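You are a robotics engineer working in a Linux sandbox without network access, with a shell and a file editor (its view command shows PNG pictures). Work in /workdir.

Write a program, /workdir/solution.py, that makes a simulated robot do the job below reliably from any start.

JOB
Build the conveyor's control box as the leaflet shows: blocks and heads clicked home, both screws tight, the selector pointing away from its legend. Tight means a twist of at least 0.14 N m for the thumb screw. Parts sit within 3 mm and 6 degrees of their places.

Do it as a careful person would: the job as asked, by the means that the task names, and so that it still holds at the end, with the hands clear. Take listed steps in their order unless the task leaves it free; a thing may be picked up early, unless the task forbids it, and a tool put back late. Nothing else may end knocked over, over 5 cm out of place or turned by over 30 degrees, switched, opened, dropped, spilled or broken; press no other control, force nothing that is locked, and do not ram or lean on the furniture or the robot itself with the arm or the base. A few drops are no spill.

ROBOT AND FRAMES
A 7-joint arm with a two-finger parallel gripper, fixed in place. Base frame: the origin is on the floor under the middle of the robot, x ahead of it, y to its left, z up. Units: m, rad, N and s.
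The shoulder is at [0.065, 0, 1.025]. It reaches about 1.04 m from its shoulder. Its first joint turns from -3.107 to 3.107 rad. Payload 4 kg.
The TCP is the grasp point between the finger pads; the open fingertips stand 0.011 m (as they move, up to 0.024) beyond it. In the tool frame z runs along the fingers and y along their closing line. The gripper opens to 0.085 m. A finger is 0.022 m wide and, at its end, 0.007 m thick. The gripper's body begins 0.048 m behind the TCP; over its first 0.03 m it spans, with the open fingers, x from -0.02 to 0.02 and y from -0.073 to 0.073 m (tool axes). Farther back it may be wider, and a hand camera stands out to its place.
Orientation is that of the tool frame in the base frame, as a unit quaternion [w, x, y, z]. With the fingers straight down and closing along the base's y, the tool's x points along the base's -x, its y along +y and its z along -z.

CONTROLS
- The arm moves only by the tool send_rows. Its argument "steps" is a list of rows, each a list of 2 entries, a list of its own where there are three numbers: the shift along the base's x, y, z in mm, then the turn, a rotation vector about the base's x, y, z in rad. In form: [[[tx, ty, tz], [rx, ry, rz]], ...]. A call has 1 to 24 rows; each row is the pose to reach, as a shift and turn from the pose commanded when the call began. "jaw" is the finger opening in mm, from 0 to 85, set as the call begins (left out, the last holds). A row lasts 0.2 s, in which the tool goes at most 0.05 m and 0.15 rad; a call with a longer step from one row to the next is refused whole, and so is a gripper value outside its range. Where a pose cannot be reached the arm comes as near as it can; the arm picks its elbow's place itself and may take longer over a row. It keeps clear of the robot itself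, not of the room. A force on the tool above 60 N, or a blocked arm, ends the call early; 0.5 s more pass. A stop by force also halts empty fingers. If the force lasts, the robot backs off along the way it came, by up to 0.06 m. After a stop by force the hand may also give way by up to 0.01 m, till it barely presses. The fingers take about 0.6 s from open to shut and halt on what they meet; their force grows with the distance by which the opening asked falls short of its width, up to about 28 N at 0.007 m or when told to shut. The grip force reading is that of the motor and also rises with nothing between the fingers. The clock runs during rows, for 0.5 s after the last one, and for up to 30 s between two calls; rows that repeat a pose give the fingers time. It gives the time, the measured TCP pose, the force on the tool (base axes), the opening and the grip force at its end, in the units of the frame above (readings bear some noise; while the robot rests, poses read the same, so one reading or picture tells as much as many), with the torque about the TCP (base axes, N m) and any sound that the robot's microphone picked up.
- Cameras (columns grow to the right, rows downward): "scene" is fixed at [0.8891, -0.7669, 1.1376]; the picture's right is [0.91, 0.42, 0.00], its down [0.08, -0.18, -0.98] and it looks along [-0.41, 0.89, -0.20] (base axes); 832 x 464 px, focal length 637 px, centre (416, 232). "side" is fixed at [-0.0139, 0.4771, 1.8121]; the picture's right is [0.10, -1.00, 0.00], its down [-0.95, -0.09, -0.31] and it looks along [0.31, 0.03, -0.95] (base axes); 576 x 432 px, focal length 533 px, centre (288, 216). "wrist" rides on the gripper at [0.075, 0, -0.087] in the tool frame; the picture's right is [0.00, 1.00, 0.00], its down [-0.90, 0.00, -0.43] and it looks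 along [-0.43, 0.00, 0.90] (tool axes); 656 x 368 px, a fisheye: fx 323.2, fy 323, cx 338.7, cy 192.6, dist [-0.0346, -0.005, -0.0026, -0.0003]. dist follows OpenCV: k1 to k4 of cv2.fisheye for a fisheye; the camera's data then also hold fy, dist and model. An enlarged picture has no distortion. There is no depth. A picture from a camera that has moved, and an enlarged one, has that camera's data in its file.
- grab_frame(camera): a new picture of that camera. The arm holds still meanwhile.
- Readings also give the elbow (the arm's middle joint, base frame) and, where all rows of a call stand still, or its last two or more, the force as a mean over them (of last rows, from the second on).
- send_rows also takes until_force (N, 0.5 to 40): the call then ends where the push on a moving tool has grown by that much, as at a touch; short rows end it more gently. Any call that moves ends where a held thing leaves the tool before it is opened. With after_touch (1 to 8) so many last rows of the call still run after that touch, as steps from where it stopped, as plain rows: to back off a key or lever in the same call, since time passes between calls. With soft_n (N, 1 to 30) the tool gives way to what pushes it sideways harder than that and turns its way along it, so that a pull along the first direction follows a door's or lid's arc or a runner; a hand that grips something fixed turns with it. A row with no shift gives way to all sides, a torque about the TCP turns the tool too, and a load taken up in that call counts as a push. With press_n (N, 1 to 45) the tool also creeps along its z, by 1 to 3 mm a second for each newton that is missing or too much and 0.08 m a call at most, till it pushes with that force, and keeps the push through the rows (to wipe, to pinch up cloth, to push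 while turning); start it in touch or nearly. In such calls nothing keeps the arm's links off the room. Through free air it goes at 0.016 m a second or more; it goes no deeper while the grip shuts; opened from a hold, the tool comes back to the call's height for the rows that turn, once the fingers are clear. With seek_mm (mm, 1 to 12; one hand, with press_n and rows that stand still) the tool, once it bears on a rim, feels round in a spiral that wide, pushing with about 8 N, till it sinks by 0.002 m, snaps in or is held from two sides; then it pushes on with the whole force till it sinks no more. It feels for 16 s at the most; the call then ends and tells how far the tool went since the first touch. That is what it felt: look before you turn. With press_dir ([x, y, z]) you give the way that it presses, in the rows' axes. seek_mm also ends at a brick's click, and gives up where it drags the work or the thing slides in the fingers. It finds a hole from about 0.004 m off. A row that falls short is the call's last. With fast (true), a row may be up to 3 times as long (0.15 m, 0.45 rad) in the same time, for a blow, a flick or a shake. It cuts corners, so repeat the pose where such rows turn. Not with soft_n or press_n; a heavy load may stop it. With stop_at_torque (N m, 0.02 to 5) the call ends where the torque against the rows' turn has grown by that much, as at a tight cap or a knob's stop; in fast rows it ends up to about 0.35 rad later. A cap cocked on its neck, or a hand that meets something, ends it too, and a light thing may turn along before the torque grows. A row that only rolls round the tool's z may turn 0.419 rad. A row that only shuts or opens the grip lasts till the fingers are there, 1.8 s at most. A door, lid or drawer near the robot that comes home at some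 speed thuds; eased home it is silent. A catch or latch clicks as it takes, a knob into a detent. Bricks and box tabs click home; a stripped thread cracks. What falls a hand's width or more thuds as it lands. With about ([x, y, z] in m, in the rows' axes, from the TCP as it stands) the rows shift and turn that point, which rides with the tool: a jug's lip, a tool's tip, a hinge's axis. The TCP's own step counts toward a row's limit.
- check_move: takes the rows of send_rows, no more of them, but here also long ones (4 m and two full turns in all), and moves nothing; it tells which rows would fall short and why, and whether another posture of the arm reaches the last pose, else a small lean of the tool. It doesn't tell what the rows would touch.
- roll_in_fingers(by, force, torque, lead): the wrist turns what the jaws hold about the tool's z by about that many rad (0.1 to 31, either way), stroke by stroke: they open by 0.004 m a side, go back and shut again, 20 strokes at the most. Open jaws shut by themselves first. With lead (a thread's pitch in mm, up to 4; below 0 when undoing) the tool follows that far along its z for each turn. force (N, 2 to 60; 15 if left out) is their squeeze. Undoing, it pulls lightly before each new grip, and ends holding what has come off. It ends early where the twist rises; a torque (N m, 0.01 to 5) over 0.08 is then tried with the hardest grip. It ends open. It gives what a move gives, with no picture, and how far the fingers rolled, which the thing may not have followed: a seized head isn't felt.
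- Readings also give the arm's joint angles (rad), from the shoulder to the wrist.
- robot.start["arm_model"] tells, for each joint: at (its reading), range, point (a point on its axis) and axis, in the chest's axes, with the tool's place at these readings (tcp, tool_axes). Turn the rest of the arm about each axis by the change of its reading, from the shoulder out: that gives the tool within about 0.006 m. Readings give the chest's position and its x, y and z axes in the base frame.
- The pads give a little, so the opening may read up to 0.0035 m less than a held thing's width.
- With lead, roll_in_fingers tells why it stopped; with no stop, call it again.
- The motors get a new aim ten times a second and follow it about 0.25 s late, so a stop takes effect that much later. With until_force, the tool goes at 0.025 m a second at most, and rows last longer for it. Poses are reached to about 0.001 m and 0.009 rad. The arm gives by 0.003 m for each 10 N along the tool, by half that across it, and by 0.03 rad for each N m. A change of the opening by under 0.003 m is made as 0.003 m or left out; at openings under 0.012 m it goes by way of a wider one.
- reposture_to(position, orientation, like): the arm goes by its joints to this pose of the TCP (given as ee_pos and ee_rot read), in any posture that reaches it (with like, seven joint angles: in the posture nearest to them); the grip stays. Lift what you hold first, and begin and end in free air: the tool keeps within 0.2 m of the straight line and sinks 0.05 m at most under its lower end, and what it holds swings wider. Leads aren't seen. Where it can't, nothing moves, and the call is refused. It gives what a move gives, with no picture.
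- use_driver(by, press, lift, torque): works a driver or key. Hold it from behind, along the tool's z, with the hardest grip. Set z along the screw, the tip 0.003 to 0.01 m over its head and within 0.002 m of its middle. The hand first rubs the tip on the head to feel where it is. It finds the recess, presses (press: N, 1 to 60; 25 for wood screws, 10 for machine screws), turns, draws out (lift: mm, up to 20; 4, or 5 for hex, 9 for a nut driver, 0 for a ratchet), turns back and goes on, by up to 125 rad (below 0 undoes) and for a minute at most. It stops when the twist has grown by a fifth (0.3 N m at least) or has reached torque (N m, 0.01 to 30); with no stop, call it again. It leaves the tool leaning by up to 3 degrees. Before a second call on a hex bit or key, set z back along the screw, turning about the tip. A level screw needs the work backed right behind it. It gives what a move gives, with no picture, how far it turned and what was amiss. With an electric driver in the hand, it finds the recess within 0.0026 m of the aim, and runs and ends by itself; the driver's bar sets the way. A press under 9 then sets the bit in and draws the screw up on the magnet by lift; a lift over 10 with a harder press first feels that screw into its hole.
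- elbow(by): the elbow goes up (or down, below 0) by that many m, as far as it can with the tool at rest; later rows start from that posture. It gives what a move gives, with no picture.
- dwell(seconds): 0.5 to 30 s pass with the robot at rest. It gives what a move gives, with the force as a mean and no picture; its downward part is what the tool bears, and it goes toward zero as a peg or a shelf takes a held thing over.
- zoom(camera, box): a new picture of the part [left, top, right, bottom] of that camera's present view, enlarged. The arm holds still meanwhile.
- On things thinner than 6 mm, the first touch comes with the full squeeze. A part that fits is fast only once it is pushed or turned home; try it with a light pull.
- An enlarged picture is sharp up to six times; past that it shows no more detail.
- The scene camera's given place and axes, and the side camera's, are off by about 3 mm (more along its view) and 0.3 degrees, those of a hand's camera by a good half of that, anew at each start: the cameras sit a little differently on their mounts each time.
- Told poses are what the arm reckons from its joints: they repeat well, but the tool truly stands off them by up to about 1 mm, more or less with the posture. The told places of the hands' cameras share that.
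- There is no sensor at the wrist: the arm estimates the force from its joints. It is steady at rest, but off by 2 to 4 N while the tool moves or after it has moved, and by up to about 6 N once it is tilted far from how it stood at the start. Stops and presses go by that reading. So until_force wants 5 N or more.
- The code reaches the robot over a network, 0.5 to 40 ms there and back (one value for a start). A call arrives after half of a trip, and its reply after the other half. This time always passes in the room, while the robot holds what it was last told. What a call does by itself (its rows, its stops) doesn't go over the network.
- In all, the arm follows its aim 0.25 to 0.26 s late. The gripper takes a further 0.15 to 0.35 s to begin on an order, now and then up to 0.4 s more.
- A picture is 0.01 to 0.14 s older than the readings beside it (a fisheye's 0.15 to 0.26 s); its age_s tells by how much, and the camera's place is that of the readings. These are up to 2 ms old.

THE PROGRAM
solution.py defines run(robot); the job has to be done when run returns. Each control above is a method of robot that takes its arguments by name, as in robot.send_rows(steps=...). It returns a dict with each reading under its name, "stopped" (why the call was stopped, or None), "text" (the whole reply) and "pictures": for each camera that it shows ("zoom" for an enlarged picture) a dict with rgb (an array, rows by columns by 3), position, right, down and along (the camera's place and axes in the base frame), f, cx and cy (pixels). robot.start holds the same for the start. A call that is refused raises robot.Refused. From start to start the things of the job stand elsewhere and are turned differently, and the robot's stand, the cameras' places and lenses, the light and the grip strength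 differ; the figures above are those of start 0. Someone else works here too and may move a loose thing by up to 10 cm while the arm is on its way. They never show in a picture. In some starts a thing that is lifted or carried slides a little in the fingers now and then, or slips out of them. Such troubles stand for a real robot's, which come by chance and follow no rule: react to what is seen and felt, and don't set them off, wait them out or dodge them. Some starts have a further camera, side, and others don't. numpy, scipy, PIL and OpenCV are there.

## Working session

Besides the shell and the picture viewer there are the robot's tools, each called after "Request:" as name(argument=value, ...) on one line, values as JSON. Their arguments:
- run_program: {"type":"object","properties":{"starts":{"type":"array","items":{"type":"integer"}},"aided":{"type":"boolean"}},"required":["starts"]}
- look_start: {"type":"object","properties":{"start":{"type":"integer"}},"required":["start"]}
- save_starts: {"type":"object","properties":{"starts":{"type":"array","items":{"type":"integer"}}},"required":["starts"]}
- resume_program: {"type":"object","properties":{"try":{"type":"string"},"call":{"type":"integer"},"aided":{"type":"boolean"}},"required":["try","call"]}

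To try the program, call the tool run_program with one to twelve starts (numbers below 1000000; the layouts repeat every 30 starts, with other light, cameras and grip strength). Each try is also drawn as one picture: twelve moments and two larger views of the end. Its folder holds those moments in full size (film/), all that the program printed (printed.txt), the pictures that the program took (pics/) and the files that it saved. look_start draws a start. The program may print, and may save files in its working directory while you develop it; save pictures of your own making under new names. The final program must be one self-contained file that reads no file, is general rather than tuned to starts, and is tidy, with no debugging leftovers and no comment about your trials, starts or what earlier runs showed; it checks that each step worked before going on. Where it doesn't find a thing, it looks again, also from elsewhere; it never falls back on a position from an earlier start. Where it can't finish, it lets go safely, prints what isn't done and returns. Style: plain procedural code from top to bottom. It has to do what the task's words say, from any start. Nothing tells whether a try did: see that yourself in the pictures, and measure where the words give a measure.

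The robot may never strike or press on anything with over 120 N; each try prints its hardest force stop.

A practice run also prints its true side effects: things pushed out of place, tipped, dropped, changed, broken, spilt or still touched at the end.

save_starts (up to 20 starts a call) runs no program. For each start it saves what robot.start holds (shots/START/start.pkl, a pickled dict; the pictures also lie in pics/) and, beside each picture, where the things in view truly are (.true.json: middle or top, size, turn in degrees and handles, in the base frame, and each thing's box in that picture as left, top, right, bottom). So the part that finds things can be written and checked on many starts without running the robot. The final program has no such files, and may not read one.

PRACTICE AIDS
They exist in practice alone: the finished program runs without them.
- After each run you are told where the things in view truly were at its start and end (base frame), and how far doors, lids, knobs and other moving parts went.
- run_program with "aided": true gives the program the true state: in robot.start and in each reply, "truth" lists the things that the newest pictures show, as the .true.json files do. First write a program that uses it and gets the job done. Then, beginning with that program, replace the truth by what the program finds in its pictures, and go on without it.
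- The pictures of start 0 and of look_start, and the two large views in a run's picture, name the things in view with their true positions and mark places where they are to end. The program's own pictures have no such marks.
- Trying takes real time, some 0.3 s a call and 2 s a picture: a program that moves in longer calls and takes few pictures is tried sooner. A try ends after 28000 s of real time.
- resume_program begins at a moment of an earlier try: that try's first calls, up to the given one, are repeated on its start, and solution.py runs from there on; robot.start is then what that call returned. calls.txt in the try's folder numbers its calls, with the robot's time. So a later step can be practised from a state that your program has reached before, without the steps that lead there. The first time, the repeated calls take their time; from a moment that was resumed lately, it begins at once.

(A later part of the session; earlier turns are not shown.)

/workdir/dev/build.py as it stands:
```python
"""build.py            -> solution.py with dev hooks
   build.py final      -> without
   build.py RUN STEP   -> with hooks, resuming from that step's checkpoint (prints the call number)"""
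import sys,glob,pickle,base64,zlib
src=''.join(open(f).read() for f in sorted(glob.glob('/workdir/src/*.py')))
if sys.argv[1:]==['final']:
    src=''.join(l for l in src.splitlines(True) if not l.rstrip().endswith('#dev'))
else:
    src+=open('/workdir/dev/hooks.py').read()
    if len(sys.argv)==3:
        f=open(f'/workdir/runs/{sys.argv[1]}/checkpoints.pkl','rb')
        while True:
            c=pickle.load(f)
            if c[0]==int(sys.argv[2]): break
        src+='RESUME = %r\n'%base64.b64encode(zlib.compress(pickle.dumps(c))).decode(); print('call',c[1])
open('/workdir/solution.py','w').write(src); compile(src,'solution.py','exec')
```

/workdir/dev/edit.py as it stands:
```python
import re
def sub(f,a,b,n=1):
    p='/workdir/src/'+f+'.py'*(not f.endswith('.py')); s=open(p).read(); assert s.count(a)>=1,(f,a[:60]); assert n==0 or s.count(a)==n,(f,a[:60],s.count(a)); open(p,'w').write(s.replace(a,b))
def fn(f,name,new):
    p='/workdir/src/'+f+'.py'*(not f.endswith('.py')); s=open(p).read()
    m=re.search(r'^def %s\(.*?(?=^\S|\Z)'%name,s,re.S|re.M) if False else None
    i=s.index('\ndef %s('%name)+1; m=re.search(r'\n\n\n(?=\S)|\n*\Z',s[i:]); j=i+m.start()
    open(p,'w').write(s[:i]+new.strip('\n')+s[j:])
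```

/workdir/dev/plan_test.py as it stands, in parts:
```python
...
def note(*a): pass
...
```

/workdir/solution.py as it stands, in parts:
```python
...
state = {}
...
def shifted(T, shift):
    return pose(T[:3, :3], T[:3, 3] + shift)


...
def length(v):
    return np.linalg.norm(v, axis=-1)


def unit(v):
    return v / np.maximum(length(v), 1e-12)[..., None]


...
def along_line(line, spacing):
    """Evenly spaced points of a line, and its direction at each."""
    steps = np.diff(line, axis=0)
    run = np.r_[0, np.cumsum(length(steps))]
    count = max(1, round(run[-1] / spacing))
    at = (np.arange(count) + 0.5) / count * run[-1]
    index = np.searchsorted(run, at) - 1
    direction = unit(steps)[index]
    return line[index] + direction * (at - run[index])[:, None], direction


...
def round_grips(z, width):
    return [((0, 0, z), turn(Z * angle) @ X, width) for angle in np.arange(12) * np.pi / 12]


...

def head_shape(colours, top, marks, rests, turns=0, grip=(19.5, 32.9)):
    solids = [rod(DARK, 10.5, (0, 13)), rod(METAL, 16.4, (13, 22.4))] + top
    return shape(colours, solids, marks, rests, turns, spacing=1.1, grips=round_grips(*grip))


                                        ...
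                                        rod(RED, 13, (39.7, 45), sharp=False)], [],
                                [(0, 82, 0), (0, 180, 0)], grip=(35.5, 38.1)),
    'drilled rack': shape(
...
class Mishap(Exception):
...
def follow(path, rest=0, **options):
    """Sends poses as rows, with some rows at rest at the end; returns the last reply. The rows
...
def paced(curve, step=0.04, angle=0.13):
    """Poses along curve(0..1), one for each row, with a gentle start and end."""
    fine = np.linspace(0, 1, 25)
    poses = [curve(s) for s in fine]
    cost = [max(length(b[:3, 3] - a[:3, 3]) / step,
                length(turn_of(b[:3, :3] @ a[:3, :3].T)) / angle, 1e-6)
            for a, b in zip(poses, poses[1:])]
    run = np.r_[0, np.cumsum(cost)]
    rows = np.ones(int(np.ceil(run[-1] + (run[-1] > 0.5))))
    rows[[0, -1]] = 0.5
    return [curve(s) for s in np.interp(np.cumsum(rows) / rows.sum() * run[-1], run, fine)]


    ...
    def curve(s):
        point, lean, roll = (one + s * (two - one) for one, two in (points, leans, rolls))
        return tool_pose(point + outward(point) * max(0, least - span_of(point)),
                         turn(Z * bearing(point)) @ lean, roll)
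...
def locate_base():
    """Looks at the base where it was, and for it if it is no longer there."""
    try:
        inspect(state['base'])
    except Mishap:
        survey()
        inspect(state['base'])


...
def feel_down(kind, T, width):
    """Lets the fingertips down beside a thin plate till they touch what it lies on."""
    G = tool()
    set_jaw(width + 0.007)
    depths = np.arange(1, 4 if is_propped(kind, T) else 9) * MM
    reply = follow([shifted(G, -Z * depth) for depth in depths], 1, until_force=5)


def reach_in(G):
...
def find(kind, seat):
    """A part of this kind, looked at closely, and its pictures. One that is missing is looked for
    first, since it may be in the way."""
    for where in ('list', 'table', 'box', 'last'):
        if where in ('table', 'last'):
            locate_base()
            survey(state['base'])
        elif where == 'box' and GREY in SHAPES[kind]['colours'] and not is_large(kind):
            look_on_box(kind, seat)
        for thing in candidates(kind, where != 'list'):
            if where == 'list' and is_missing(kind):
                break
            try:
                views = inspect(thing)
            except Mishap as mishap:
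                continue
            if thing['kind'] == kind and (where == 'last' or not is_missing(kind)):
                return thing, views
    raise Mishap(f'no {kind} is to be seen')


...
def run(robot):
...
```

```bash
cd /workdir && cat > /tmp/e4.py <<'E'
exec(open('/workdir/dev/edit.py').read())
import re
sub('70_work', """    reply = follow([shifted(G, -Z * depth) for depth in depths], 1, until_force=5)
""", """    follow([shifted(G, -Z * depth) for depth in depths], 1, until_force=5)
    reply = state['reading']  #dev
""")
sub('80_run', """            except Mishap as mishap:
                note('find:', mishap)  #dev
""", """            except Mishap:
                note('find: not there', thing['kind'])  #dev
""")
p='/workdir/src/60_plan.py'; s=open(p).read(); s=re.sub(r'\bnear\((?=cloud)','close_to(',s); open(p,'w').write(s)
for f in ('70_work','80_run'):
    p=f'/workdir/src/{f}.py'; s=open(p).read(); s=re.sub(r'(?<![\w.])lift\(','go_up(',s); open(p,'w').write(s)
sub('10_models', """    run = np.r_[0, np.cumsum(length(steps))]
    count = max(1, round(run[-1] / spacing))
    at = (np.arange(count) + 0.5) / count * run[-1]
    index = np.searchsorted(run, at) - 1
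    direction = unit(steps)[index]
    return line[index] + direction * (at - run[index])[:, None], direction""", """    gone = np.r_[0, np.cumsum(length(steps))]
    count = max(1, round(gone[-1] / spacing))
    at = (np.arange(count) + 0.5) / count * gone[-1]
    index = np.searchsorted(gone, at) - 1
    direction = unit(steps)[index]
    return line[index] + direction * (at - gone[index])[:, None], direction""")
sub('40_arm', """    run = np.r_[0, np.cumsum(cost)]
    rows = np.ones(int(np.ceil(run[-1] + (run[-1] > 0.5))))
    rows[[0, -1]] = 0.5
    return [curve(s) for s in np.interp(np.cumsum(rows) / rows.sum() * run[-1], run, fine)]""", """    gone = np.r_[0, np.cumsum(cost)]
    rows = np.ones(int(np.ceil(gone[-1] + (gone[-1] > 0.5))))
    rows[[0, -1]] = 0.5
    return [curve(s) for s in np.interp(np.cumsum(rows) / rows.sum() * gone[-1], gone, fine)]""")
sub('10_models', "turns=0, grip=(19.5, 32.9)):", "turns=0, hold=(19.5, 32.9)):")
sub('10_models', "round_grips(*grip))", "round_grips(*hold))")
sub('10_models', "grip=(35.5, 38.1)", "hold=(35.5, 38.1)")
E
python3 /tmp/e4.py; python3 dev/build.py final; python3 /tmp/lint.py; grep -n "close_to\|go_up" src/*.py | cut -c1-130; awk 'length>100' solution.py; grep -h MISHAP runs/0{17,18,19,20,22}_start*/log.txt | sed 's/^[0-9]* //' | cut -c1-70 | sort | uniq -c | sort -rn | head -40
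```

```text
unused ['run']
unused imports []
src/60_plan.py:136:def close_to(cloud, T):
src/60_plan.py:142:    at_part = np.vstack([close_to(cloud, T), carry(T, SHAPES[kind]['cloud'])])
src/60_plan.py:143:    at_base = close_to(cloud, state['base']['T'])
src/60_plan.py:155:    at_part = np.vstack([close_to(cloud, T), carry(T, SHAPES[kind]['cloud'])])
src/60_plan.py:212:        cloud = close_to(cloud_of(things), T)
src/70_work.py:69:def go_up(height):
src/70_work.py:357:        go_up(entry_of(kind) + HOVER)
src/70_work.py:390:        go_up(0.03)
src/70_work.py:397:        go_up(APPROACH)
src/80_run.py:64:        go_up(0.02)
     16 MISHAP the base has been moved
     12 MISHAP the white plate is not in the fingers
     11 MISHAP the yellow plate is not in the fingers
      7 MISHAP the red block cannot be grasped
      7 MISHAP the base is not where it was
      7 MISHAP no white plate is to be seen
      6 MISHAP send_rows was refused: 85.3 is not a number from 0 to 85
      6 MISHAP send_rows was refused: 85.1 is not a number from 0 to 85
      4 MISHAP the green plate is not in the fingers
      4 MISHAP the cover has been moved
      4 MISHAP stopped in row 5: the held thing left the tool; the commanded p
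      4 MISHAP stopped in row 4: the held thing left the tool; the commanded p
      3 MISHAP the screw is not in the fingers
      3 MISHAP stopped in row 6: the held thing left the tool; the commanded p
      3 MISHAP stopped in row 12: the held thing left the tool; the commanded 
      2 MISHAP the selector head has been moved
      2 MISHAP the red block has been moved
      2 MISHAP the mushroom head has been moved
      2 MISHAP the green plate has been moved
      2 MISHAP the green plate cannot be grasped
      2 MISHAP the cover is not in the fingers
      2 MISHAP stopped in row 7: the held thing left the tool; the commanded p
      2 MISHAP stopped in row 19: the held thing left the tool; the commanded 
      2 MISHAP stopped in row 15: the held thing left the tool; the commanded 
      2 MISHAP stopped in row 13: the held thing left the tool; the commanded 
      2 MISHAP stopped in row 11: the held thing left the tool; the commanded 
      1 MISHAP there is no place for the yellow plate
      1 MISHAP there is no place for the green plate
      1 MISHAP the white plate has been moved
      1 MISHAP the screw has been moved
      1 MISHAP the green block has been moved
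      1 MISHAP the cover does not go on its seat
      1 MISHAP the button head has been moved
      1 MISHAP the arm fell short of its goal
      1 MISHAP stopped in row 2: the arm was blocked (upper arm on something o
      1 MISHAP stopped in row 24: the held thing left the tool; the commanded 
      1 MISHAP stopped in row 21: the held thing left the tool; the commanded 
      1 MISHAP no screw is to be seen
```

```bash
cd /workdir && python3 dev/build.py && rm -rf /tmp/src_026 && cp -r src /tmp/src_026
```

```text
(no output)
```

Request:
run_program(starts=[60,61,62,63,64,65,67,68,69,70,71,73])

```text
start 60: the program ran to its end; ended at 1335 s after 600 calls; force stops 0; side effects: none; picture: runs/026_start60/film.png
truly, at the start (base frame, m): control box base middle [0.239, 0.456, 0.771], turned 41.0 degrees; control box cover middle [0.657, 0.274, 0.769], turned -45.0 degrees; green legend plate middle [0.244, 0.599, 0.745], turned 100.0 degrees; white legend plate middle [0.193, 0.83, 0.742], turned 47.0 degrees; yellow legend plate middle [0.088, 0.726, 0.742], turned 143.0 degrees; green contact block middle [0.171, 0.615, 0.756], turned -136.0 degrees; lamp block middle [0.405, 0.385, 0.756], turned -6.0 degrees; green contact block middle [0.42, 0.548, 0.756], turned -117.0 degrees; green contact block middle [0.417, 0.289, 0.756], turned 173.0 degrees; red contact block middle [0.424, 0.614, 0.756], turned 107.0 degrees; red contact block middle [0.091, 0.523, 0.756], turned -76.0 degrees; terminal block middle [-0.005, 0.659, 0.754], turned 165.0 degrees; thumb screw middle [0.507, 0.405, 0.754], turned -68.0 degrees; thumb screw middle [0.443, 0.456, 0.754], turned 73.0 degrees; green button head middle [0.618, 0.43,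 0.754], turned 82.0 degrees; selector head middle [0.481, 0.095, 0.761], turned -77.0 degrees
truly, at the end (base frame, m): control box base middle [0.238, 0.455, 0.771], turned 41.0 degrees; control box cover middle [0.247, 0.462, 0.781], turned 41.0 degrees; green legend plate middle [0.206, 0.419, 0.808], turned 41.0 degrees; white legend plate middle [0.243, 0.451, 0.808], turned 41.0 degrees; yellow legend plate middle [0.278, 0.483, 0.808], turned 41.0 degrees; green contact block middle [0.23, 0.448, 0.769], turned -139.0 degrees; lamp block middle [0.21, 0.431, 0.769], turned 41.0 degrees; green contact block middle [0.194, 0.416, 0.769], turned -139.0 degrees; green contact block middle [0.247, 0.462, 0.769], turned -139.0 degrees; red contact block middle [0.266, 0.48, 0.769], turned 41.0 degrees; red contact block middle [0.283, 0.494, 0.769], turned -139.0 degrees; terminal block middle [0.299, 0.508, 0.766], turned 41.0 degrees; thumb screw middle [0.311, 0.519, 0.807], turned -78.0 degrees; thumb screw middle [0.165, 0.391, 0.807], turned 79.0 degrees; green button head middle [0.203, 0.423, 0.811], turned -179.0 degrees; selector head middle [0.239, 0.455, 0.818], turned 40.0 degrees
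Trying again: the white plate has been moved
The box is built.

start 61: the program ran to its end; ended at 1286 s after 565 calls; force stops 0; side effects: none; picture: runs/026_start61/film.png
truly, at the start (base frame, m): control box base middle [0.527, 0.123, 0.771], turned -85.0 degrees; control box cover middle [0.679, -0.284, 0.769], turned 70.0 degrees; green legend plate middle [0.448, 0.323, 0.742], turned -35.0 degrees; white legend plate middle [0.42, 0.262, 0.742], turned 129.0 degrees; yellow legend plate middle [0.497, 0.418, 0.742], turned -23.0 degrees; green contact block middle [0.443, 0.578, 0.756], turned 40.0 degrees; lamp block middle [0.554, 0.643, 0.756], turned 118.0 degrees; green contact block middle [0.341, 0.485, 0.756], turned 40.0 degrees; green contact block middle [0.646, 0.226, 0.756], turned -124.0 degrees; red contact block middle [0.634, 0.305, 0.756], turned -71.0 degrees; red contact block middle [0.436, 0.48, 0.756], turned -80.0 degrees; terminal block middle [0.359, 0.19, 0.754], turned -22.0 degrees; thumb screw middle [0.569, -0.138, 0.754], turned -147.0 degrees; thumb screw middle [0.376, 0.055, 0.754], turned -86.0 degrees; green button head middle [0.342, -0.086, 0.754], turned -132.0 degrees; selector head middle [0.394, -0.363, 0.761], turned 70.0 degrees
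truly, at the end (base frame, m): control box base middle [0.527, 0.123, 0.771], turned -85.0 degrees; control box cover middle [0.528, 0.112, 0.781], turned -85.0 degrees; green legend plate middle [0.517, 0.17, 0.808], turned -85.0 degrees; white legend plate middle [0.522, 0.122, 0.808], turned -85.0 degrees; yellow legend plate middle [0.526, 0.075, 0.808], turned -85.0 degrees; lamp block middle [0.524, 0.16, 0.769], turned 96.0 degrees; green contact block middle [0.522, 0.182, 0.769], turned 96.0 degrees; green contact block middle [0.526, 0.134, 0.769], turned -85.0 degrees; red contact block middle [0.531, 0.086, 0.769], turned -85.0 degrees; red contact block middle [0.533, 0.064, 0.769], turned -85.0 degrees; terminal block middle [0.535, 0.043, 0.766], turned 95.0 degrees; thumb screw middle [0.519, 0.219, 0.807], turned -127.0 degrees; thumb screw middle [0.536, 0.026, 0.807], turned -116.0 degrees; green button head middle [0.523, 0.17, 0.811], turned -115.0 degrees; selector head middle [0.527, 0.123, 0.818], turned -84.0 degrees; red mushroom head middle [0.531, 0.075, 0.82], turned 12.0 degrees
The box is built.

start 62: the program ran to its end; ended at 1197 s after 554 calls; force stops 0; side effects: none; picture: runs/026_start62/film.png
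truly, at the start (base frame, m): control box base middle [0.459, 0.05, 0.771], turned -91.0 degrees; control box cover middle [0.61, -0.174, 0.769], turned -96.0 degrees; green legend plate middle [0.423, 0.513, 0.742], turned 164.0 degrees; white legend plate middle [0.57, -0.005, 0.742], turned -88.0 degrees; yellow legend plate middle [0.345, 0.474, 0.742], turned 18.0 degrees; green contact block middle [0.371, 0.139, 0.756], turned -131.0 degrees; lamp block middle [0.55, 0.108, 0.756], turned -45.0 degrees; green contact block middle [0.427, 0.276, 0.756], turned 165.0 degrees; green contact block middle [0.306, 0.153, 0.756], turned -154.0 degrees; red contact block middle [0.379, 0.382, 0.756], turned 57.0 degrees; red contact block middle [0.311, 0.346, 0.756], turned -17.0 degrees; terminal block middle [0.374, 0.198, 0.754], turned -151.0 degrees; thumb screw middle [0.367, -0.028, 0.754], turned -63.0 degrees; thumb screw middle [0.373, 0.02, 0.754], turned -115.0 degrees; green button head middle [0.511, -0.331, 0.754], turned -105.0 degrees; selector head middle [0.339, -0.196, 0.761], turned -120.0 degrees
truly, at the end (base frame, m): control box base middle [0.459, 0.05, 0.771], turned -91.0 degrees; control box cover middle [0.459, 0.039, 0.781], turned -91.0 degrees; green legend plate middle [0.454, 0.098, 0.808], turned -91.0 degrees; white legend plate middle [0.454, 0.05, 0.808], turned -91.0 degrees; yellow legend plate middle [0.453, 0.002, 0.808], turned -91.0 degrees; green contact block middle [0.459, 0.061, 0.769], turned -91.0 degrees; lamp block middle [0.459, 0.087, 0.769], turned 89.0 degrees; green contact block middle [0.458, 0.039, 0.769], turned -91.0 degrees; green contact block middle [0.459, 0.109, 0.769], turned -91.0 degrees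; red contact block middle [0.458, -0.009, 0.769], turned -91.0 degrees; red contact block middle [0.458, 0.013, 0.769], turned 89.0 degrees; terminal block middle [0.457, -0.03, 0.766], turned 89.0 degrees; thumb screw middle [0.457, -0.047, 0.807], turned -102.0 degrees; thumb screw middle [0.46, 0.147, 0.807], turned -126.0 degrees; green button head middle [0.46, 0.098, 0.811], turned -61.0 degrees; selector head middle [0.459, 0.05, 0.818], turned -92.0 degrees
The box is built.

start 63: the program ran to its end; ended at 1435 s after 619 calls; force stops 0; side effects: none; picture: runs/026_start63/film.png
truly, at the start (base frame, m): control box base middle [0.32, 0.471, 0.771], turned -125.0 degrees; control box cover middle [0.761, 0.333, 0.769], turned -174.0 degrees; green legend plate middle [0.239, 0.688, 0.754], turned 48.0 degrees; white legend plate middle [0.431, 0.625, 0.742], turned 32.0 degrees; yellow legend plate middle [0.137, 0.817, 0.742], turned 26.0 degrees; green contact block middle [0.255, 0.55, 0.756], turned -86.0 degrees; lamp block middle [0.036, 0.542, 0.756], turned -161.0 degrees; green contact block middle [0.067, 0.584, 0.756], turned -33.0 degrees; green contact block middle [0.298, 0.28, 0.756], turned -106.0 degrees; red contact block middle [0.128, 0.417, 0.756], turned -124.0 degrees; red contact block middle [0.194, 0.628, 0.756], turned -88.0 degrees; terminal block middle [0.137, 0.542, 0.754], turned 152.0 degrees; thumb screw middle [0.725, 0.162, 0.754], turned 96.0 degrees; thumb screw middle [0.494, 0.441, 0.754], turned 12.0 degrees; green button head middle [0.403, 0.248, 0.754], turned 100.0 degrees; selector head middle [0.66, 0.195, 0.761], turned -161.0 degrees
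truly, at the end (base frame, m): control box base middle [0.32, 0.472, 0.771], turned -125.0 degrees; control box cover middle [0.314, 0.463, 0.781], turned -125.0 degrees; green legend plate middle [0.344, 0.515, 0.808], turned -125.0 degrees; white legend plate middle [0.316, 0.476, 0.808], turned -125.0 degrees; yellow legend plate middle [0.288, 0.436, 0.808], turned -125.0 degrees; green contact block middle [0.327, 0.481, 0.769], turned -125.0 degrees; lamp block middle [0.342, 0.502, 0.769], turned -125.0 degrees; green contact block middle [0.354, 0.52, 0.769], turned 55.0 degrees; green contact block middle [0.314, 0.463, 0.769], turned -125.0 degrees; red contact block middle [0.299, 0.442, 0.769], turned -125.0 degrees; red contact block middle [0.287, 0.424, 0.769], turned -125.0 degrees; terminal block middle [0.274, 0.407, 0.766], turned 55.0 degrees; thumb screw middle [0.376, 0.551, 0.807], turned 123.0 degrees; thumb screw middle [0.265, 0.393, 0.807], turned 2.0 degrees; green button head middle [0.348, 0.512, 0.811], turned -149.0 degrees; selector head middle [0.321, 0.472, 0.818], turned -124.0 degrees
Trying again: the cover has been moved
The box is built.

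start 64: the program ran to its end; ended at 1293 s after 582 calls; force stops 0; side effects: none; picture: runs/026_start64/film.png
truly, at the start (base frame, m): control box base middle [0.554, 0.135, 0.771], turned 178.0 degrees; control box cover middle [0.699, -0.093, 0.769], turned -101.0 degrees; green legend plate middle [0.502, 0.496, 0.742], turned -132.0 degrees; white legend plate middle [0.849, 0.341, 0.742], turned -38.0 degrees; yellow legend plate middle [0.804, 0.394, 0.745], turned 111.0 degrees; green contact block middle [0.493, 0.297, 0.756], turned -40.0 degrees; lamp block middle [0.519, 0.002, 0.756], turned -132.0 degrees; green contact block middle [0.623, 0.329, 0.756], turned -158.0 degrees; green contact block middle [0.536, 0.389, 0.756], turned 68.0 degrees; red contact block middle [0.535, 0.23, 0.756], turned -40.0 degrees; red contact block middle [0.439, 0.222, 0.756], turned 79.0 degrees; terminal block middle [0.605, 0.4, 0.754], turned -24.0 degrees; thumb screw middle [0.501, -0.102, 0.754], turned -31.0 degrees; thumb screw middle [0.6, 0.046, 0.754], turned 54.0 degrees; green button head middle [0.467, -0.276, 0.754], turned -25.0 degrees; selector head middle [0.667, -0.384, 0.761], turned 31.0 degrees
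truly, at the end (base frame, m): control box base middle [0.553, 0.135, 0.771], turned 179.0 degrees; control box cover middle [0.543, 0.135, 0.781], turned 179.0 degrees; green legend plate middle [0.602, 0.139, 0.808], turned 179.0 degrees; white legend plate middle [0.554, 0.141, 0.808], turned 178.0 degrees; yellow legend plate middle [0.506, 0.142, 0.808], turned 178.0 degrees; green contact block middle [0.612, 0.134, 0.769], turned -1.0 degrees; lamp block middle [0.59, 0.134, 0.769], turned 179.0 degrees; green contact block middle [0.564, 0.135, 0.769], turned 179.0 degrees; green contact block middle [0.542, 0.135, 0.769], turned -2.0 degrees; red contact block middle [0.516, 0.136, 0.769], turned -2.0 degrees; red contact block middle [0.494, 0.137, 0.769], turned -1.0 degrees; terminal block middle [0.473, 0.137, 0.766], turned -1.0 degrees; thumb screw middle [0.65, 0.133, 0.807], turned -44.0 degrees; thumb screw middle [0.456, 0.138, 0.807], turned 55.0 degrees; green button head middle [0.602, 0.134, 0.811], turned 96.0 degrees; selector head middle [0.554, 0.135, 0.818], turned 177.0 degrees
The box is built.

start 65: the program ran to its end; ended at 1244 s after 573 calls; force stops 0; side effects: none; picture: runs/026_start65/film.png
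truly, at the start (base frame, m): control box base middle [0.387, 0.494, 0.771], turned 141.0 degrees; control box cover middle [0.649, 0.324, 0.769], turned 136.0 degrees; green legend plate middle [0.171, 0.648, 0.751], turned -102.0 degrees; white legend plate middle [0.065, 0.526, 0.742], turned -122.0 degrees; yellow legend plate middle [0.198, 0.451, 0.742], turned -20.0 degrees; green contact block middle [0.269, 0.377, 0.756], turned 94.0 degrees; lamp block middle [0.259, 0.821, 0.756], turned -19.0 degrees; green contact block middle [0.024, 0.592, 0.756], turned 41.0 degrees; green contact block middle [0.339, 0.682, 0.756], turned 54.0 degrees; red contact block middle [0.323, 0.418, 0.756], turned -79.0 degrees; red contact block middle [0.082, 0.637, 0.756], turned -141.0 degrees; terminal block middle [-0.035, 0.624, 0.754], turned -159.0 degrees; thumb screw middle [0.742, 0.137, 0.754], turned -145.0 degrees; thumb screw middle [0.545, 0.46, 0.754], turned -39.0 degrees; green button head middle [0.393, 0.261, 0.754], turned -85.0 degrees; selector head middle [0.696, 0.084, 0.761], turned 127.0 degrees
truly, at the end (base frame, m): control box base middle [0.387, 0.494, 0.771], turned 141.0 degrees; control box cover middle [0.379, 0.501, 0.781], turned 141.0 degrees; green legend plate middle [0.429, 0.469, 0.808], turned 141.0 degrees; white legend plate middle [0.391, 0.498, 0.808], turned 141.0 degrees; yellow legend plate middle [0.353, 0.529, 0.808], turned 141.0 degrees; green contact block middle [0.395, 0.488, 0.769], turned 141.0 degrees; lamp block middle [0.416, 0.471, 0.769], turned -39.0 degrees; green contact block middle [0.433, 0.458, 0.769], turned -39.0 degrees; green contact block middle [0.378, 0.501, 0.769], turned 141.0 degrees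; red contact block middle [0.341, 0.531, 0.769], turned -38.0 degrees; red contact block middle [0.358, 0.518, 0.769], turned -39.0 degrees; terminal block middle [0.324, 0.544, 0.766], turned -39.0 degrees; thumb screw middle [0.311, 0.555, 0.807], turned -118.0 degrees; thumb screw middle [0.463, 0.434, 0.807], turned -73.0 degrees; green button head middle [0.425, 0.464, 0.811], turned -83.0 degrees; selector head middle [0.387, 0.494, 0.818], turned 143.0 degrees
The box is built.

start 67: the program ran to its end; ended at 1221 s after 541 calls; force stops 0; side effects: none; picture: runs/026_start67/film.png
truly, at the start (base frame, m): control box base middle [0.439, 0.467, 0.771], turned 39.0 degrees; control box cover middle [0.713, 0.297, 0.769], turned -43.0 degrees; green legend plate middle [0.22, 0.834, 0.742], turned -47.0 degrees; white legend plate middle [0.494, 0.37, 0.742], turned -87.0 degrees; yellow legend plate middle [0.201, 0.414, 0.742], turned 68.0 degrees; green contact block middle [0.166, 0.679, 0.756], turned 39.0 degrees; lamp block middle [0.129, 0.515, 0.756], turned -88.0 degrees; green contact block middle [0.222, 0.61, 0.756], turned -161.0 degrees; green contact block middle [0.328, 0.314, 0.756], turned -159.0 degrees; red contact block middle [0.136, 0.63, 0.756], turned 23.0 degrees; red contact block middle [0.127, 0.777, 0.756], turned 102.0 degrees; terminal block middle [0.393, 0.57, 0.754], turned -153.0 degrees; thumb screw middle [0.737, 0.424, 0.754], turned -5.0 degrees; thumb screw middle [0.557, 0.198, 0.754], turned 55.0 degrees; green button head middle [0.643, 0.02, 0.754], turned -72.0 degrees; selector head middle [0.499, 0.156, 0.761], turned 57.0 degrees
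truly, at the end (base frame, m): control box base middle [0.439, 0.467, 0.771], turned 39.0 degrees; control box cover middle [0.448, 0.474, 0.781], turned 39.0 degrees; green legend plate middle [0.406, 0.432, 0.808], turned 39.0 degrees; white legend plate middle [0.444, 0.463, 0.808], turned 39.0 degrees; yellow legend plate middle [0.48, 0.493, 0.808], turned 39.0 degrees; green contact block middle [0.431, 0.46, 0.769], turned 38.0 degrees; lamp block middle [0.41, 0.444, 0.769], turned -142.0 degrees; green contact block middle [0.448, 0.474, 0.769], turned -141.0 degrees; green contact block middle [0.393, 0.43, 0.769], turned -142.0 degrees; red contact block middle [0.468, 0.49, 0.769], turned 39.0 degrees; red contact block middle [0.485, 0.504, 0.769], turned 39.0 degrees; terminal block middle [0.502, 0.517, 0.766], turned -141.0 degrees; thumb screw middle [0.515, 0.527, 0.807], turned -28.0 degrees; thumb screw middle [0.364, 0.406, 0.807], turned 66.0 degrees; green button head middle [0.402, 0.437, 0.811], turned 41.0 degrees; selector head middle [0.44, 0.467, 0.818], turned 38.0 degrees
The box is built.

start 68: the program ran to its end; ended at 1187 s after 514 calls; force stops 0; side effects: none; picture: runs/026_start68/film.png
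truly, at the start (base frame, m): control box base middle [0.513, 0.082, 0.771], turned -92.0 degrees; control box cover middle [0.613, -0.279, 0.769], turned -170.0 degrees; green legend plate middle [0.356, 0.249, 0.742], turned -95.0 degrees; white legend plate middle [0.645, 0.194, 0.742], turned -168.0 degrees; yellow legend plate middle [0.572, 0.53, 0.742], turned -166.0 degrees; green contact block middle [0.308, 0.376, 0.756], turned 111.0 degrees; lamp block middle [0.298, 0.067, 0.756], turned 158.0 degrees; green contact block middle [0.383, 0.053, 0.756], turned -156.0 degrees; green contact block middle [0.692, 0.316, 0.756], turned 3.0 degrees; red contact block middle [0.476, 0.285, 0.756], turned 156.0 degrees; red contact block middle [0.456, 0.474, 0.756], turned -2.0 degrees; terminal block middle [0.478, 0.552, 0.754], turned -87.0 degrees; thumb screw middle [0.593, 0.1, 0.754], turned -70.0 degrees; thumb screw middle [0.604, -0.008, 0.754], turned -55.0 degrees; green button head middle [0.379, -0.173, 0.754], turned -172.0 degrees; selector head middle [0.574, -0.106, 0.761], turned 42.0 degrees
truly, at the end (base frame, m): control box base middle [0.514, 0.082, 0.771], turned -92.0 degrees; control box cover middle [0.514, 0.071, 0.781], turned -91.0 degrees; green legend plate middle [0.51, 0.13, 0.808], turned -91.0 degrees; white legend plate middle [0.509, 0.083, 0.808], turned -91.0 degrees; yellow legend plate middle [0.508, 0.034, 0.808], turned -92.0 degrees; green contact block middle [0.515, 0.093, 0.769], turned 88.0 degrees; lamp block middle [0.515, 0.119, 0.769], turned -91.0 degrees; green contact block middle [0.514, 0.071, 0.769], turned -92.0 degrees; green contact block middle [0.516, 0.141, 0.769], turned 88.0 degrees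; red contact block middle [0.513, 0.023, 0.769], turned -91.0 degrees; red contact block middle [0.513, 0.045, 0.769], turned 89.0 degrees; terminal block middle [0.512, 0.002, 0.766], turned -92.0 degrees; thumb screw middle [0.517, 0.179, 0.807], turned -91.0 degrees; thumb screw middle [0.512, -0.015, 0.807], turned -65.0 degrees; green button head middle [0.516, 0.13, 0.811], turned -151.0 degrees; selector head middle [0.514, 0.082, 0.818], turned -93.0 degrees
The box is built.

start 69: the program ran to its end; ended at 1442 s after 635 calls; force stops 0; side effects: none; picture: runs/026_start69/film.png
truly, at the start (base frame, m): control box base middle [0.287, 0.496, 0.771], turned -132.0 degrees; control box cover middle [0.673, 0.33, 0.769], turned 40.0 degrees; green legend plate middle [-0.072, 0.57, 0.742], turned 59.0 degrees; white legend plate middle [0.315, 0.668, 0.742], turned 30.0 degrees; yellow legend plate middle [0.133, 0.478, 0.742], turned 70.0 degrees; green contact block middle [0.109, 0.353, 0.756], turned 145.0 degrees; lamp block middle [0.071, 0.524, 0.756], turned 173.0 degrees; green contact block middle [0.186, 0.321, 0.756], turned 64.0 degrees; green contact block middle [0.238, 0.24, 0.756], turned -6.0 degrees; red contact block middle [0.087, 0.608, 0.756], turned 21.0 degrees; red contact block middle [0.021, 0.618, 0.756], turned -151.0 degrees; terminal block middle [0.138, 0.829, 0.754], turned 36.0 degrees; thumb screw middle [0.52, 0.451, 0.754], turned 119.0 degrees; thumb screw middle [0.362, 0.133, 0.754], turned -128.0 degrees; green button head middle [0.515, 0.064, 0.754], turned -136.0 degrees; selector head middle [0.326, 0.273, 0.761], turned 61.0 degrees
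truly, at the end (base frame, m): control box base middle [0.287, 0.497, 0.771], turned -132.0 degrees; control box cover middle [0.28, 0.489, 0.781], turned -132.0 degrees; green legend plate middle [0.315, 0.536, 0.808], turned -132.0 degrees; white legend plate middle [0.283, 0.501, 0.808], turned -132.0 degrees; yellow legend plate middle [0.251, 0.465, 0.808], turned -132.0 degrees; green contact block middle [0.28, 0.488, 0.769], turned 48.0 degrees; lamp block middle [0.312, 0.524, 0.769], turned 48.0 degrees; green contact block middle [0.326, 0.541, 0.769], turned 48.0 degrees; green contact block middle [0.294, 0.505, 0.769], turned 48.0 degrees; red contact block middle [0.248, 0.453, 0.769], turned 48.0 degrees; red contact block middle [0.262, 0.469, 0.769], turned -132.0 degrees; terminal block middle [0.234, 0.437, 0.766], turned 48.0 degrees; thumb screw middle [0.352, 0.569, 0.807], turned 107.0 degrees; thumb screw middle [0.222, 0.424, 0.807], turned -104.0 degrees; green button head middle [0.319, 0.533, 0.811], turned -1.0 degrees; selector head middle [0.287, 0.497, 0.818], turned -133.0 degrees
Trying again: stopped in row 8: the arm was blocked (arm near the robot's body); the commanded pose is now the measured one
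The box is built.

start 70: the program ran to its end; ended at 1368 s after 601 calls; force stops 0; side effects: none; picture: runs/026_start70/film.png
truly, at the start (base frame, m): control box base middle [0.39, 0.477, 0.771], turned 45.0 degrees; control box cover middle [0.436, 0.337, 0.769], turned 38.0 degrees; green legend plate middle [0.168, 0.823, 0.745], turned -175.0 degrees; white legend plate middle [0.285, 0.641, 0.75], turned -137.0 degrees; yellow legend plate middle [0.059, 0.735, 0.742], turned -26.0 degrees; green contact block middle [0.014, 0.588, 0.756], turned 89.0 degrees; lamp block middle [0.246, 0.787, 0.756], turned -118.0 degrees; green contact block middle [0.204, 0.469, 0.756], turned -31.0 degrees; green contact block middle [0.148, 0.471, 0.756], turned 105.0 degrees; red contact block middle [0.165, 0.396, 0.756], turned -5.0 degrees; red contact block middle [0.222, 0.557, 0.756], turned 122.0 degrees; terminal block middle [0.132, 0.548, 0.754], turned 40.0 degrees; thumb screw middle [0.457, 0.215, 0.754], turned 30.0 degrees; thumb screw middle [0.294, 0.325, 0.754], turned 3.0 degrees; green button head middle [0.468, 0.091, 0.754], turned -146.0 degrees; selector head middle [0.563, 0.501, 0.761], turned 99.0 degrees
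truly, at the end (base frame, m): control box base middle [0.39, 0.477, 0.771], turned 45.0 degrees; control box cover middle [0.398, 0.485, 0.781], turned 45.0 degrees; green legend plate middle [0.36, 0.439, 0.808], turned 45.0 degrees; white legend plate middle [0.395, 0.473, 0.808], turned 45.0 degrees; yellow legend plate middle [0.429, 0.507, 0.808], turned 45.0 degrees; green contact block middle [0.348, 0.435, 0.769], turned 45.0 degrees; lamp block middle [0.364, 0.451, 0.769], turned -135.0 degrees; green contact block middle [0.383, 0.469, 0.769], turned -135.0 degrees; green contact block middle [0.398, 0.485, 0.769], turned 45.0 degrees; red contact block middle [0.417, 0.503, 0.769], turned 45.0 degrees; red contact block middle [0.432, 0.519, 0.769], turned 45.0 degrees; terminal block middle [0.447, 0.533, 0.766], turned 45.0 degrees; thumb screw middle [0.322, 0.409, 0.807], turned 44.0 degrees; thumb screw middle [0.459, 0.545, 0.807], turned -35.0 degrees; green button head middle [0.356, 0.443, 0.811], turned -15.0 degrees; selector head middle [0.391, 0.477, 0.818], turned 43.0 degrees
The box is built.

start 71: the program ran to its end; ended at 1296 s after 605 calls; force stops 0; side effects: none; picture: runs/026_start71/film.png
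truly, at the start (base frame, m): control box base middle [0.474, 0.379, 0.771], turned -53.0 degrees; control box cover middle [0.744, 0.202, 0.769], turned -70.0 degrees; green legend plate middle [0.11, 0.684, 0.742], turned 65.0 degrees; white legend plate middle [0.068, 0.618, 0.742], turned 22.0 degrees; yellow legend plate middle [0.293, 0.681, 0.745], turned -174.0 degrees; green contact block middle [0.398, 0.609, 0.756], turned 25.0 degrees; lamp block middle [0.529, 0.473, 0.756], turned 156.0 degrees; green contact block middle [0.299, 0.357, 0.756], turned -110.0 degrees; green contact block middle [0.237, 0.457, 0.756], turned 95.0 degrees; red contact block middle [0.071, 0.518, 0.756], turned -90.0 degrees; red contact block middle [0.159, 0.446, 0.756], turned -100.0 degrees; terminal block middle [0.133, 0.412, 0.754], turned 55.0 degrees; thumb screw middle [0.348, 0.266, 0.754], turned 158.0 degrees; thumb screw middle [0.423, 0.304, 0.754], turned 87.0 degrees; green button head middle [0.578, 0.089, 0.754], turned 141.0 degrees; selector head middle [0.589, -0.014, 0.761], turned 153.0 degrees
truly, at the end (base frame, m): control box base middle [0.475, 0.38, 0.771], turned -52.0 degrees; control box cover middle [0.482, 0.371, 0.781], turned -52.0 degrees; green legend plate middle [0.441, 0.414, 0.808], turned -52.0 degrees; white legend plate middle [0.471, 0.377, 0.808], turned -52.0 degrees; yellow legend plate middle [0.501, 0.339, 0.808], turned -52.0 degrees; green contact block middle [0.439, 0.427, 0.769], turned 128.0 degrees; lamp block middle [0.452, 0.409, 0.769], turned -52.0 degrees; green contact block middle [0.482, 0.371, 0.769], turned -53.0 degrees; green contact block middle [0.468, 0.389, 0.769], turned 127.0 degrees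; red contact block middle [0.497, 0.351, 0.769], turned -52.0 degrees; red contact block middle [0.511, 0.333, 0.769], turned 128.0 degrees; terminal block middle [0.524, 0.317, 0.766], turned -52.0 degrees; thumb screw middle [0.534, 0.303, 0.807], turned 116.0 degrees; thumb screw middle [0.416, 0.457, 0.807], turned 85.0 degrees; green button head middle [0.446, 0.418, 0.811], turned 180.0 degrees; selector head middle [0.475, 0.38, 0.818], turned -50.0 degrees
The box is built.

start 73: the program ran to its end; ended at 1627 s after 688 calls; force stops 0; side effects: none; picture: runs/026_start73/film.png
truly, at the start (base frame, m): control box base middle [0.505, -0.019, 0.771], turned -92.0 degrees; control box cover middle [0.581, -0.366, 0.769], turned -120.0 degrees; green legend plate middle [0.543, 0.256, 0.758], turned -123.0 degrees; white legend plate middle [0.391, -0.002, 0.742], turned -127.0 degrees; yellow legend plate middle [0.652, 0.308, 0.742], turned 141.0 degrees; green contact block middle [0.452, 0.266, 0.756], turned -62.0 degrees; lamp block middle [0.453, 0.334, 0.756], turned -53.0 degrees; green contact block middle [0.616, 0.087, 0.756], turned -127.0 degrees; green contact block middle [0.455, 0.213, 0.756], turned -157.0 degrees; red contact block middle [0.344, 0.328, 0.756], turned 28.0 degrees; red contact block middle [0.533, 0.492, 0.756], turned 29.0 degrees; terminal block middle [0.589, 0.416, 0.754], turned -102.0 degrees; thumb screw middle [0.622, -0.042, 0.754], turned -99.0 degrees; thumb screw middle [0.399, -0.114, 0.754], turned -66.0 degrees; green button head middle [0.371, -0.246, 0.754], turned -129.0 degrees; selector head middle [0.302, -0.165, 0.761], turned 12.0 degrees
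truly, at the end (base frame, m): control box base middle [0.505, -0.019, 0.771], turned -91.0 degrees; control box cover middle [0.505, -0.03, 0.781], turned -91.0 degrees; green legend plate middle [0.501, 0.029, 0.808], turned -92.0 degrees; white legend plate middle [0.5, -0.019, 0.808], turned -91.0 degrees; yellow legend plate middle [0.499, -0.067, 0.808], turned -92.0 degrees; green contact block middle [0.505, -0.03, 0.769], turned 89.0 degrees; lamp block middle [0.506, 0.018, 0.769], turned -92.0 degrees; green contact block middle [0.507, 0.04, 0.769], turned -91.0 degrees; green contact block middle [0.506, -0.008, 0.769], turned -91.0 degrees; red contact block middle [0.504, -0.056, 0.769], turned -91.0 degrees; red contact block middle [0.504, -0.078, 0.769], turned -91.0 degrees; terminal block middle [0.503, -0.099, 0.766], turned 88.0 degrees; thumb screw middle [0.508, 0.078, 0.807], turned -127.0 degrees; thumb screw middle [0.503, -0.116, 0.807], turned -75.0 degrees; green button head middle [0.507, 0.029, 0.811], turned -102.0 degrees; selector head middle [0.506, -0.019, 0.818], turned -92.0 degrees
Trying again: stopped in row 10: the held thing left the tool; the commanded pose is now the measured one
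Trying again: the mushroom head has been moved
Trying again: the mushroom head has been moved
The box is built.
```

```bash
cd /workdir; python3 /tmp/st.py 026 | cut -c1-240; grep -H "   > \|MISHAP\|fell short" runs/026_start*/log.txt | grep -v "rose to the torque" | cut -c1-170; for d in runs/026_start*; do echo -n "$(grep -c snap $d/trace.txt) "; done; echo; n=$(grep "blocked" runs/026_start69/trace.txt | head -1 | cut -d' ' -f1); grep -B6 -A6 "blocked" runs/026_start69/trace.txt | cut -c1-230; grep -B8 -A8 "blocked" runs/026_start69/log.txt | cut -c1-200
```

```text
green block 36 ok 36 touch z [-0.   0.2  0.8  1.4  1.6] end z [-1.4 -1.  -0.4  0.1  0.2] drift [0.4 0.8 0.9] share [0.71 0.72 0.77]
lamp block 12 ok 12 touch z [0.3 0.4 0.9 1.4 1.7] end z [-0.9 -0.9 -0.4  0.   0.2] drift [0.3 0.6 0.7] share [0.62 0.64 0.7 ]
red block 24 ok 24 touch z [-1.   0.1  0.9  1.4  1.9] end z [-2.1 -1.3 -0.4 -0.   0. ] drift [0.4 0.6 0.6] share [0.71 0.74 0.8 ]
terminal block 12 ok 12 touch z [0.1 0.2 0.7 1.5 1.6] end z [-1.  -1.  -0.5 -0.   0.2] drift [0.3 0.6 0.6] share [0.72 0.72 0.75]
button head 12 ok 12 touch z [5.4 5.4 7.3 9.2 9.2] end z [-0.1 -0.   0.5  1.1  1.3] drift [0.3 0.6 0.7] share [0.7  0.71 0.78]
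selector head 12 ok 12 touch z [ 5.8  6.3  8.2 10.3 10.4] end z [-0.6 -0.1  0.6  1.1  1.1] drift [0.4 0.7 0.7] share [0.68 0.71 0.75]
mushroom head 12 ok 12 touch z [ 6.5  6.8  9.3 10.1 10.2] end z [0.3 0.3 0.6 0.9 1. ] drift [0.5 0.9 0.9] share [0.77 0.78 0.82]
runs/026_start60/log.txt:450 MISHAP the white plate has been moved
runs/026_start63/log.txt:204 MISHAP the cover has been moved
runs/026_start69/log.txt:12    > [] stopped in row 8: the arm was blocked (arm near the robot's body); the commanded pose is n
runs/026_start69/log.txt:12 MISHAP stopped in row 8: the arm was blocked (arm near the robot's body); the commanded pose is now the measured one
runs/026_start69/log.txt:103    > [] stopped in row 13: the arm was blocked (arm near the robot's body); the commanded pose is 
runs/026_start69/log.txt:127 travel fell short [0.   0.11] [1.546, 0.356, -0.41, 2.393, 1.052, 0.585, -1.503]
runs/026_start73/log.txt:553    > [] stopped in row 10: the held thing left the tool; the commanded pose is now the measured on
runs/026_start73/log.txt:553 MISHAP stopped in row 10: the held thing left the tool; the commanded pose is now the measured one
runs/026_start73/log.txt:602 MISHAP the mushroom head has been moved
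runs/026_start73/log.txt:616 MISHAP the mushroom head has been moved
10 10 10 10 10 10 10 10 10 10 10 10 
6 grab_frame 0 {'camera': 'wrist'} None None None None [] None
7 send_rows 13 {'jaw': 85.0} [0.1836, 0.2483, 1.0346] [-1.6, 1.3, -0.8] 0.0851 [0.258, -0.072, -0.496, 1.997, -0.325, 1.232, 1.71] [] None
8 grab_frame 0 {'camera': 'wrist'} None None None None [] None
9 send_rows 12 {'jaw': 85.0} [0.0154, 0.4166, 1.0352] [-1.2, 1.2, 3.4] 0.0851 [0.846, 0.236, -0.836, 1.751, 0.002, 1.023, 0.703] [] None
10 elbow 0 {'by': 0.3} [0.0154, 0.4165, 1.0351] [0.3, 1.8, 1.8] 0.0851 [1.389, 0.155, -0.162, 1.766, -0.195, 1.04, 0.892] [] None
11 grab_frame 0 {'camera': 'wrist'} None None None None [] None
12 send_rows 12 {'jaw': 85.0} [-0.0985, 0.53, 1.0351] [-0.4, 1.2, 2.3] 0.0851 [1.655, 0.45, -0.187, 1.356, -0.072, 1.121, 0.593] [] stopped in row 8: the arm was blocked (arm near the robot's body); the commanded pose is now the m
13 send_rows 2 {} [-0.0972, 0.5293, 1.036] [-0.1, 0.7, 3.7] 0.0851 [1.651, 0.447, -0.187, 1.36, -0.073, 1.121, 0.597] [] None
14 send_rows 2 {} [-0.0971, 0.5293, 1.036] [-0.2, 0.7, 3.7] 0.0851 [1.651, 0.447, -0.187, 1.36, -0.073, 1.121, 0.597] [] None
15 reposture_to 0 {'position': [0.6435279096566958, 0.10306095386181989, 1.0351729878831004], 'orientation': [-0.12434523361401767, 0.3792015225604931, 0.9154734586380695, 0.051505482179376984], 'like': [0.06950425478919615, 0.914
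16 send_rows 6 {'jaw': 85.0} [0.6436, 0.1032, 1.035] [-0.9, 2.5, 0.8] 0.0851 [0.063, 0.92, -0.024, 0.482, -0.195, 1.915, 2.227] [] None
17 grab_frame 0 {'camera': 'wrist'} None None None None [] None
18 send_rows 11 {'jaw': 85.0} [0.596, 0.259, 1.0352] [-1.0, -0.2, 2.7] 0.0851 [0.305, 0.841, -0.059, 0.642, -0.202, 1.766, 1.977] [] None
--
97 send_rows 6 {'until_force': 6} [0.3127, 0.5247, 0.7893] [-1.1, 0.9, 3.6] 0.036 [1.208, 0.908, 0.171, 1.3, -0.164, 0.956, -0.175] [] stopped in row 6: the force on the tool changed by as much as was asked; the commanded pose now
98 send_rows 8 {'press_dir': [-0.06436619021640591, -0.13364835776235928, -0.9889363528682975], 'press_n': 24} [0.3129, 0.5246, 0.7879] [-1.0, -2.9, 25.0] 0.036 [1.206, 0.904, 0.168, 1.312, -0.164, 0.937, -0.173] ['heard: snap'] N
99 send_rows 2 {} [0.3129, 0.5246, 0.7879] [-1.1, -2.9, 24.9] 0.036 [1.208, 0.904, 0.168, 1.312, -0.164, 0.937, -0.173] [] None
100 send_rows 2 {} [0.3129, 0.5246, 0.7879] [1.1, 1.5, 11.9] 0.036 [1.208, 0.904, 0.168, 1.314, -0.162, 0.935, -0.175] [] None
101 send_rows 2 {'jaw': 44.0} [0.3129, 0.5246, 0.7879] [0.3, 1.9, 2.0] 0.0448 [1.206, 0.902, 0.168, 1.316, -0.162, 0.935, -0.175] [] None
102 send_rows 6 {} [0.3117, 0.5223, 0.826] [0.5, -0.3, 0.9] 0.0448 [1.203, 0.85, 0.166, 1.288, -0.15, 1.023, -0.176] [] None
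103 send_rows 14 {'jaw': 85.0} [0.0927, 0.3516, 0.8607] [-0.4, 0.0, 1.5] 0.0847 [1.724, 0.367, 0.356, 2.135, -0.271, 0.639, -1.145] [] stopped in row 13: the arm was blocked (arm near the robot's body); the commanded pose is now t
104 send_rows 13 {'jaw': 85.0} [0.172, 0.2793, 0.8339] [-1.0, -0.8, 2.8] 0.0847 [1.745, 0.578, 0.12, 2.117, 0.536, 0.867, -2.522] [] None
105 zoom 0 {'camera': 'wrist', 'box': [263, 67, 415, 219]} None None None None [] None
106 send_rows 11 {'jaw': 85.0} [0.217, 0.2455, 0.8621] [-0.8, 1.5, 1.0] 0.0847 [0.716, 0.267, -0.297, 2.297, 0.091, 0.548, -1.546] [] None
107 zoom 0 {'camera': 'wrist', 'box': [258, 55, 411, 208]} None None None None [] None
108 send_rows 9 {'jaw': 49.8} [0.238, 0.2406, 0.8205] [0.6, 0.0, 2.2] 0.05 [0.7, 0.419, -0.297, 2.286, 0.271, 0.468, -1.319] [] None
109 zoom 0 {'camera': 'wrist', 'box': [272, 142, 392, 262]} None None None None [] None
9 elbow [ 0.85  0.24 -0.84  1.75  0.    1.02  0.7 ] [0.1278, 0.065, 1.435]
12    > [] stopped in row 8: the arm was blocked (arm near the robot's body); the commanded pose is n
12 MISHAP stopped in row 8: the arm was blocked (arm near the robot's body); the commanded pose is now the measured one
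37 survey [('leaflet', '[465.9 603.3 746.5] yaw -45.7 tilt 60.0', 76962), ('base', '[285.9 496.7 740.1] yaw -132.0 tilt 0.1', 21943), ('cover', '[663.9 323.4 740.2] yaw -139.9 tilt 0.0', 12514), ('dri
39 elbow [ 1.5   1.01  1.28  0.94 -0.94  1.84 -1.53] [0.093, 0.3579, 1.244]
48 elbow [ 0.81  0.52 -0.72  1.61  0.59  1.04  0.17] [0.2049, 0.144, 1.393]
53 elbow [ 0.51  0.81 -0.72  1.54  0.34  0.83  2.06] [0.326, 0.14, 1.3189]
57 facing [30327, 26423]
57 calibrated [286.4 496.8 740.6] yaw -132.1 tilt 0.0 0.79 [ 1.46 -0.24 -0.56] [-0.19 -3.64  0.  ]
57 ==== step 0 green block real 548 s cpu 81 s clock 130.3
61 identify green block [185.5 322.1 740.4] yaw 63.7 tilt 0.4 0.84
--
81 elbow [ 1.12  0.9  -0.78  1.51  0.69  1.02  0.94] [0.2079, 0.291, 1.2901]
83 before grip [ 0.45 -0.19  0.  ] 0.84
91 gripped 36.0 34.2 [-1.7, -0.4, 0.2] [-0.27 -0.2  -0.01]
95 in hand [-0.6 -1.1  0. ] [-0.   0.6  0. ] 0.7 0.7
95 base [-0.46  0.16] -0.04 0.8 2
97 touch [-0.2   0.23  0.96] [-1.1, 0.9, 3.6]
98 pressed {} [ 0.    0.13 -0.44] [-1.0, -2.9, 25.0] 1
102 ==== step 2 green block real 689 s cpu 95 s clock 242.8
103    > [] stopped in row 13: the arm was blocked (arm near the robot's body); the commanded pose is 
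103 find: not there green block
107 identify green block [237.4 240.5 740.7] yaw 174.0 tilt 0.0 0.88
107 seated? [234.2 135.5 -12.4] yaw -53.8 tilt 0.0 rise -12.4 -12.4
107 plan 0.15 width 36/50 lean 0.0 roll -1.04 False
109 before grip [-0.11 -0.16  0.  ] 0.87
113 gripped 36.0 34.3 [-0.1, 1.5, 1.0] [-0.27  0.11  0.25]
116 in hand [ 1.4 -1.   0. ] [ 0.  -0.2 -0. ] 0.79 0.79
116 base [-0.54  0.08] -0.02 0.82 2
```

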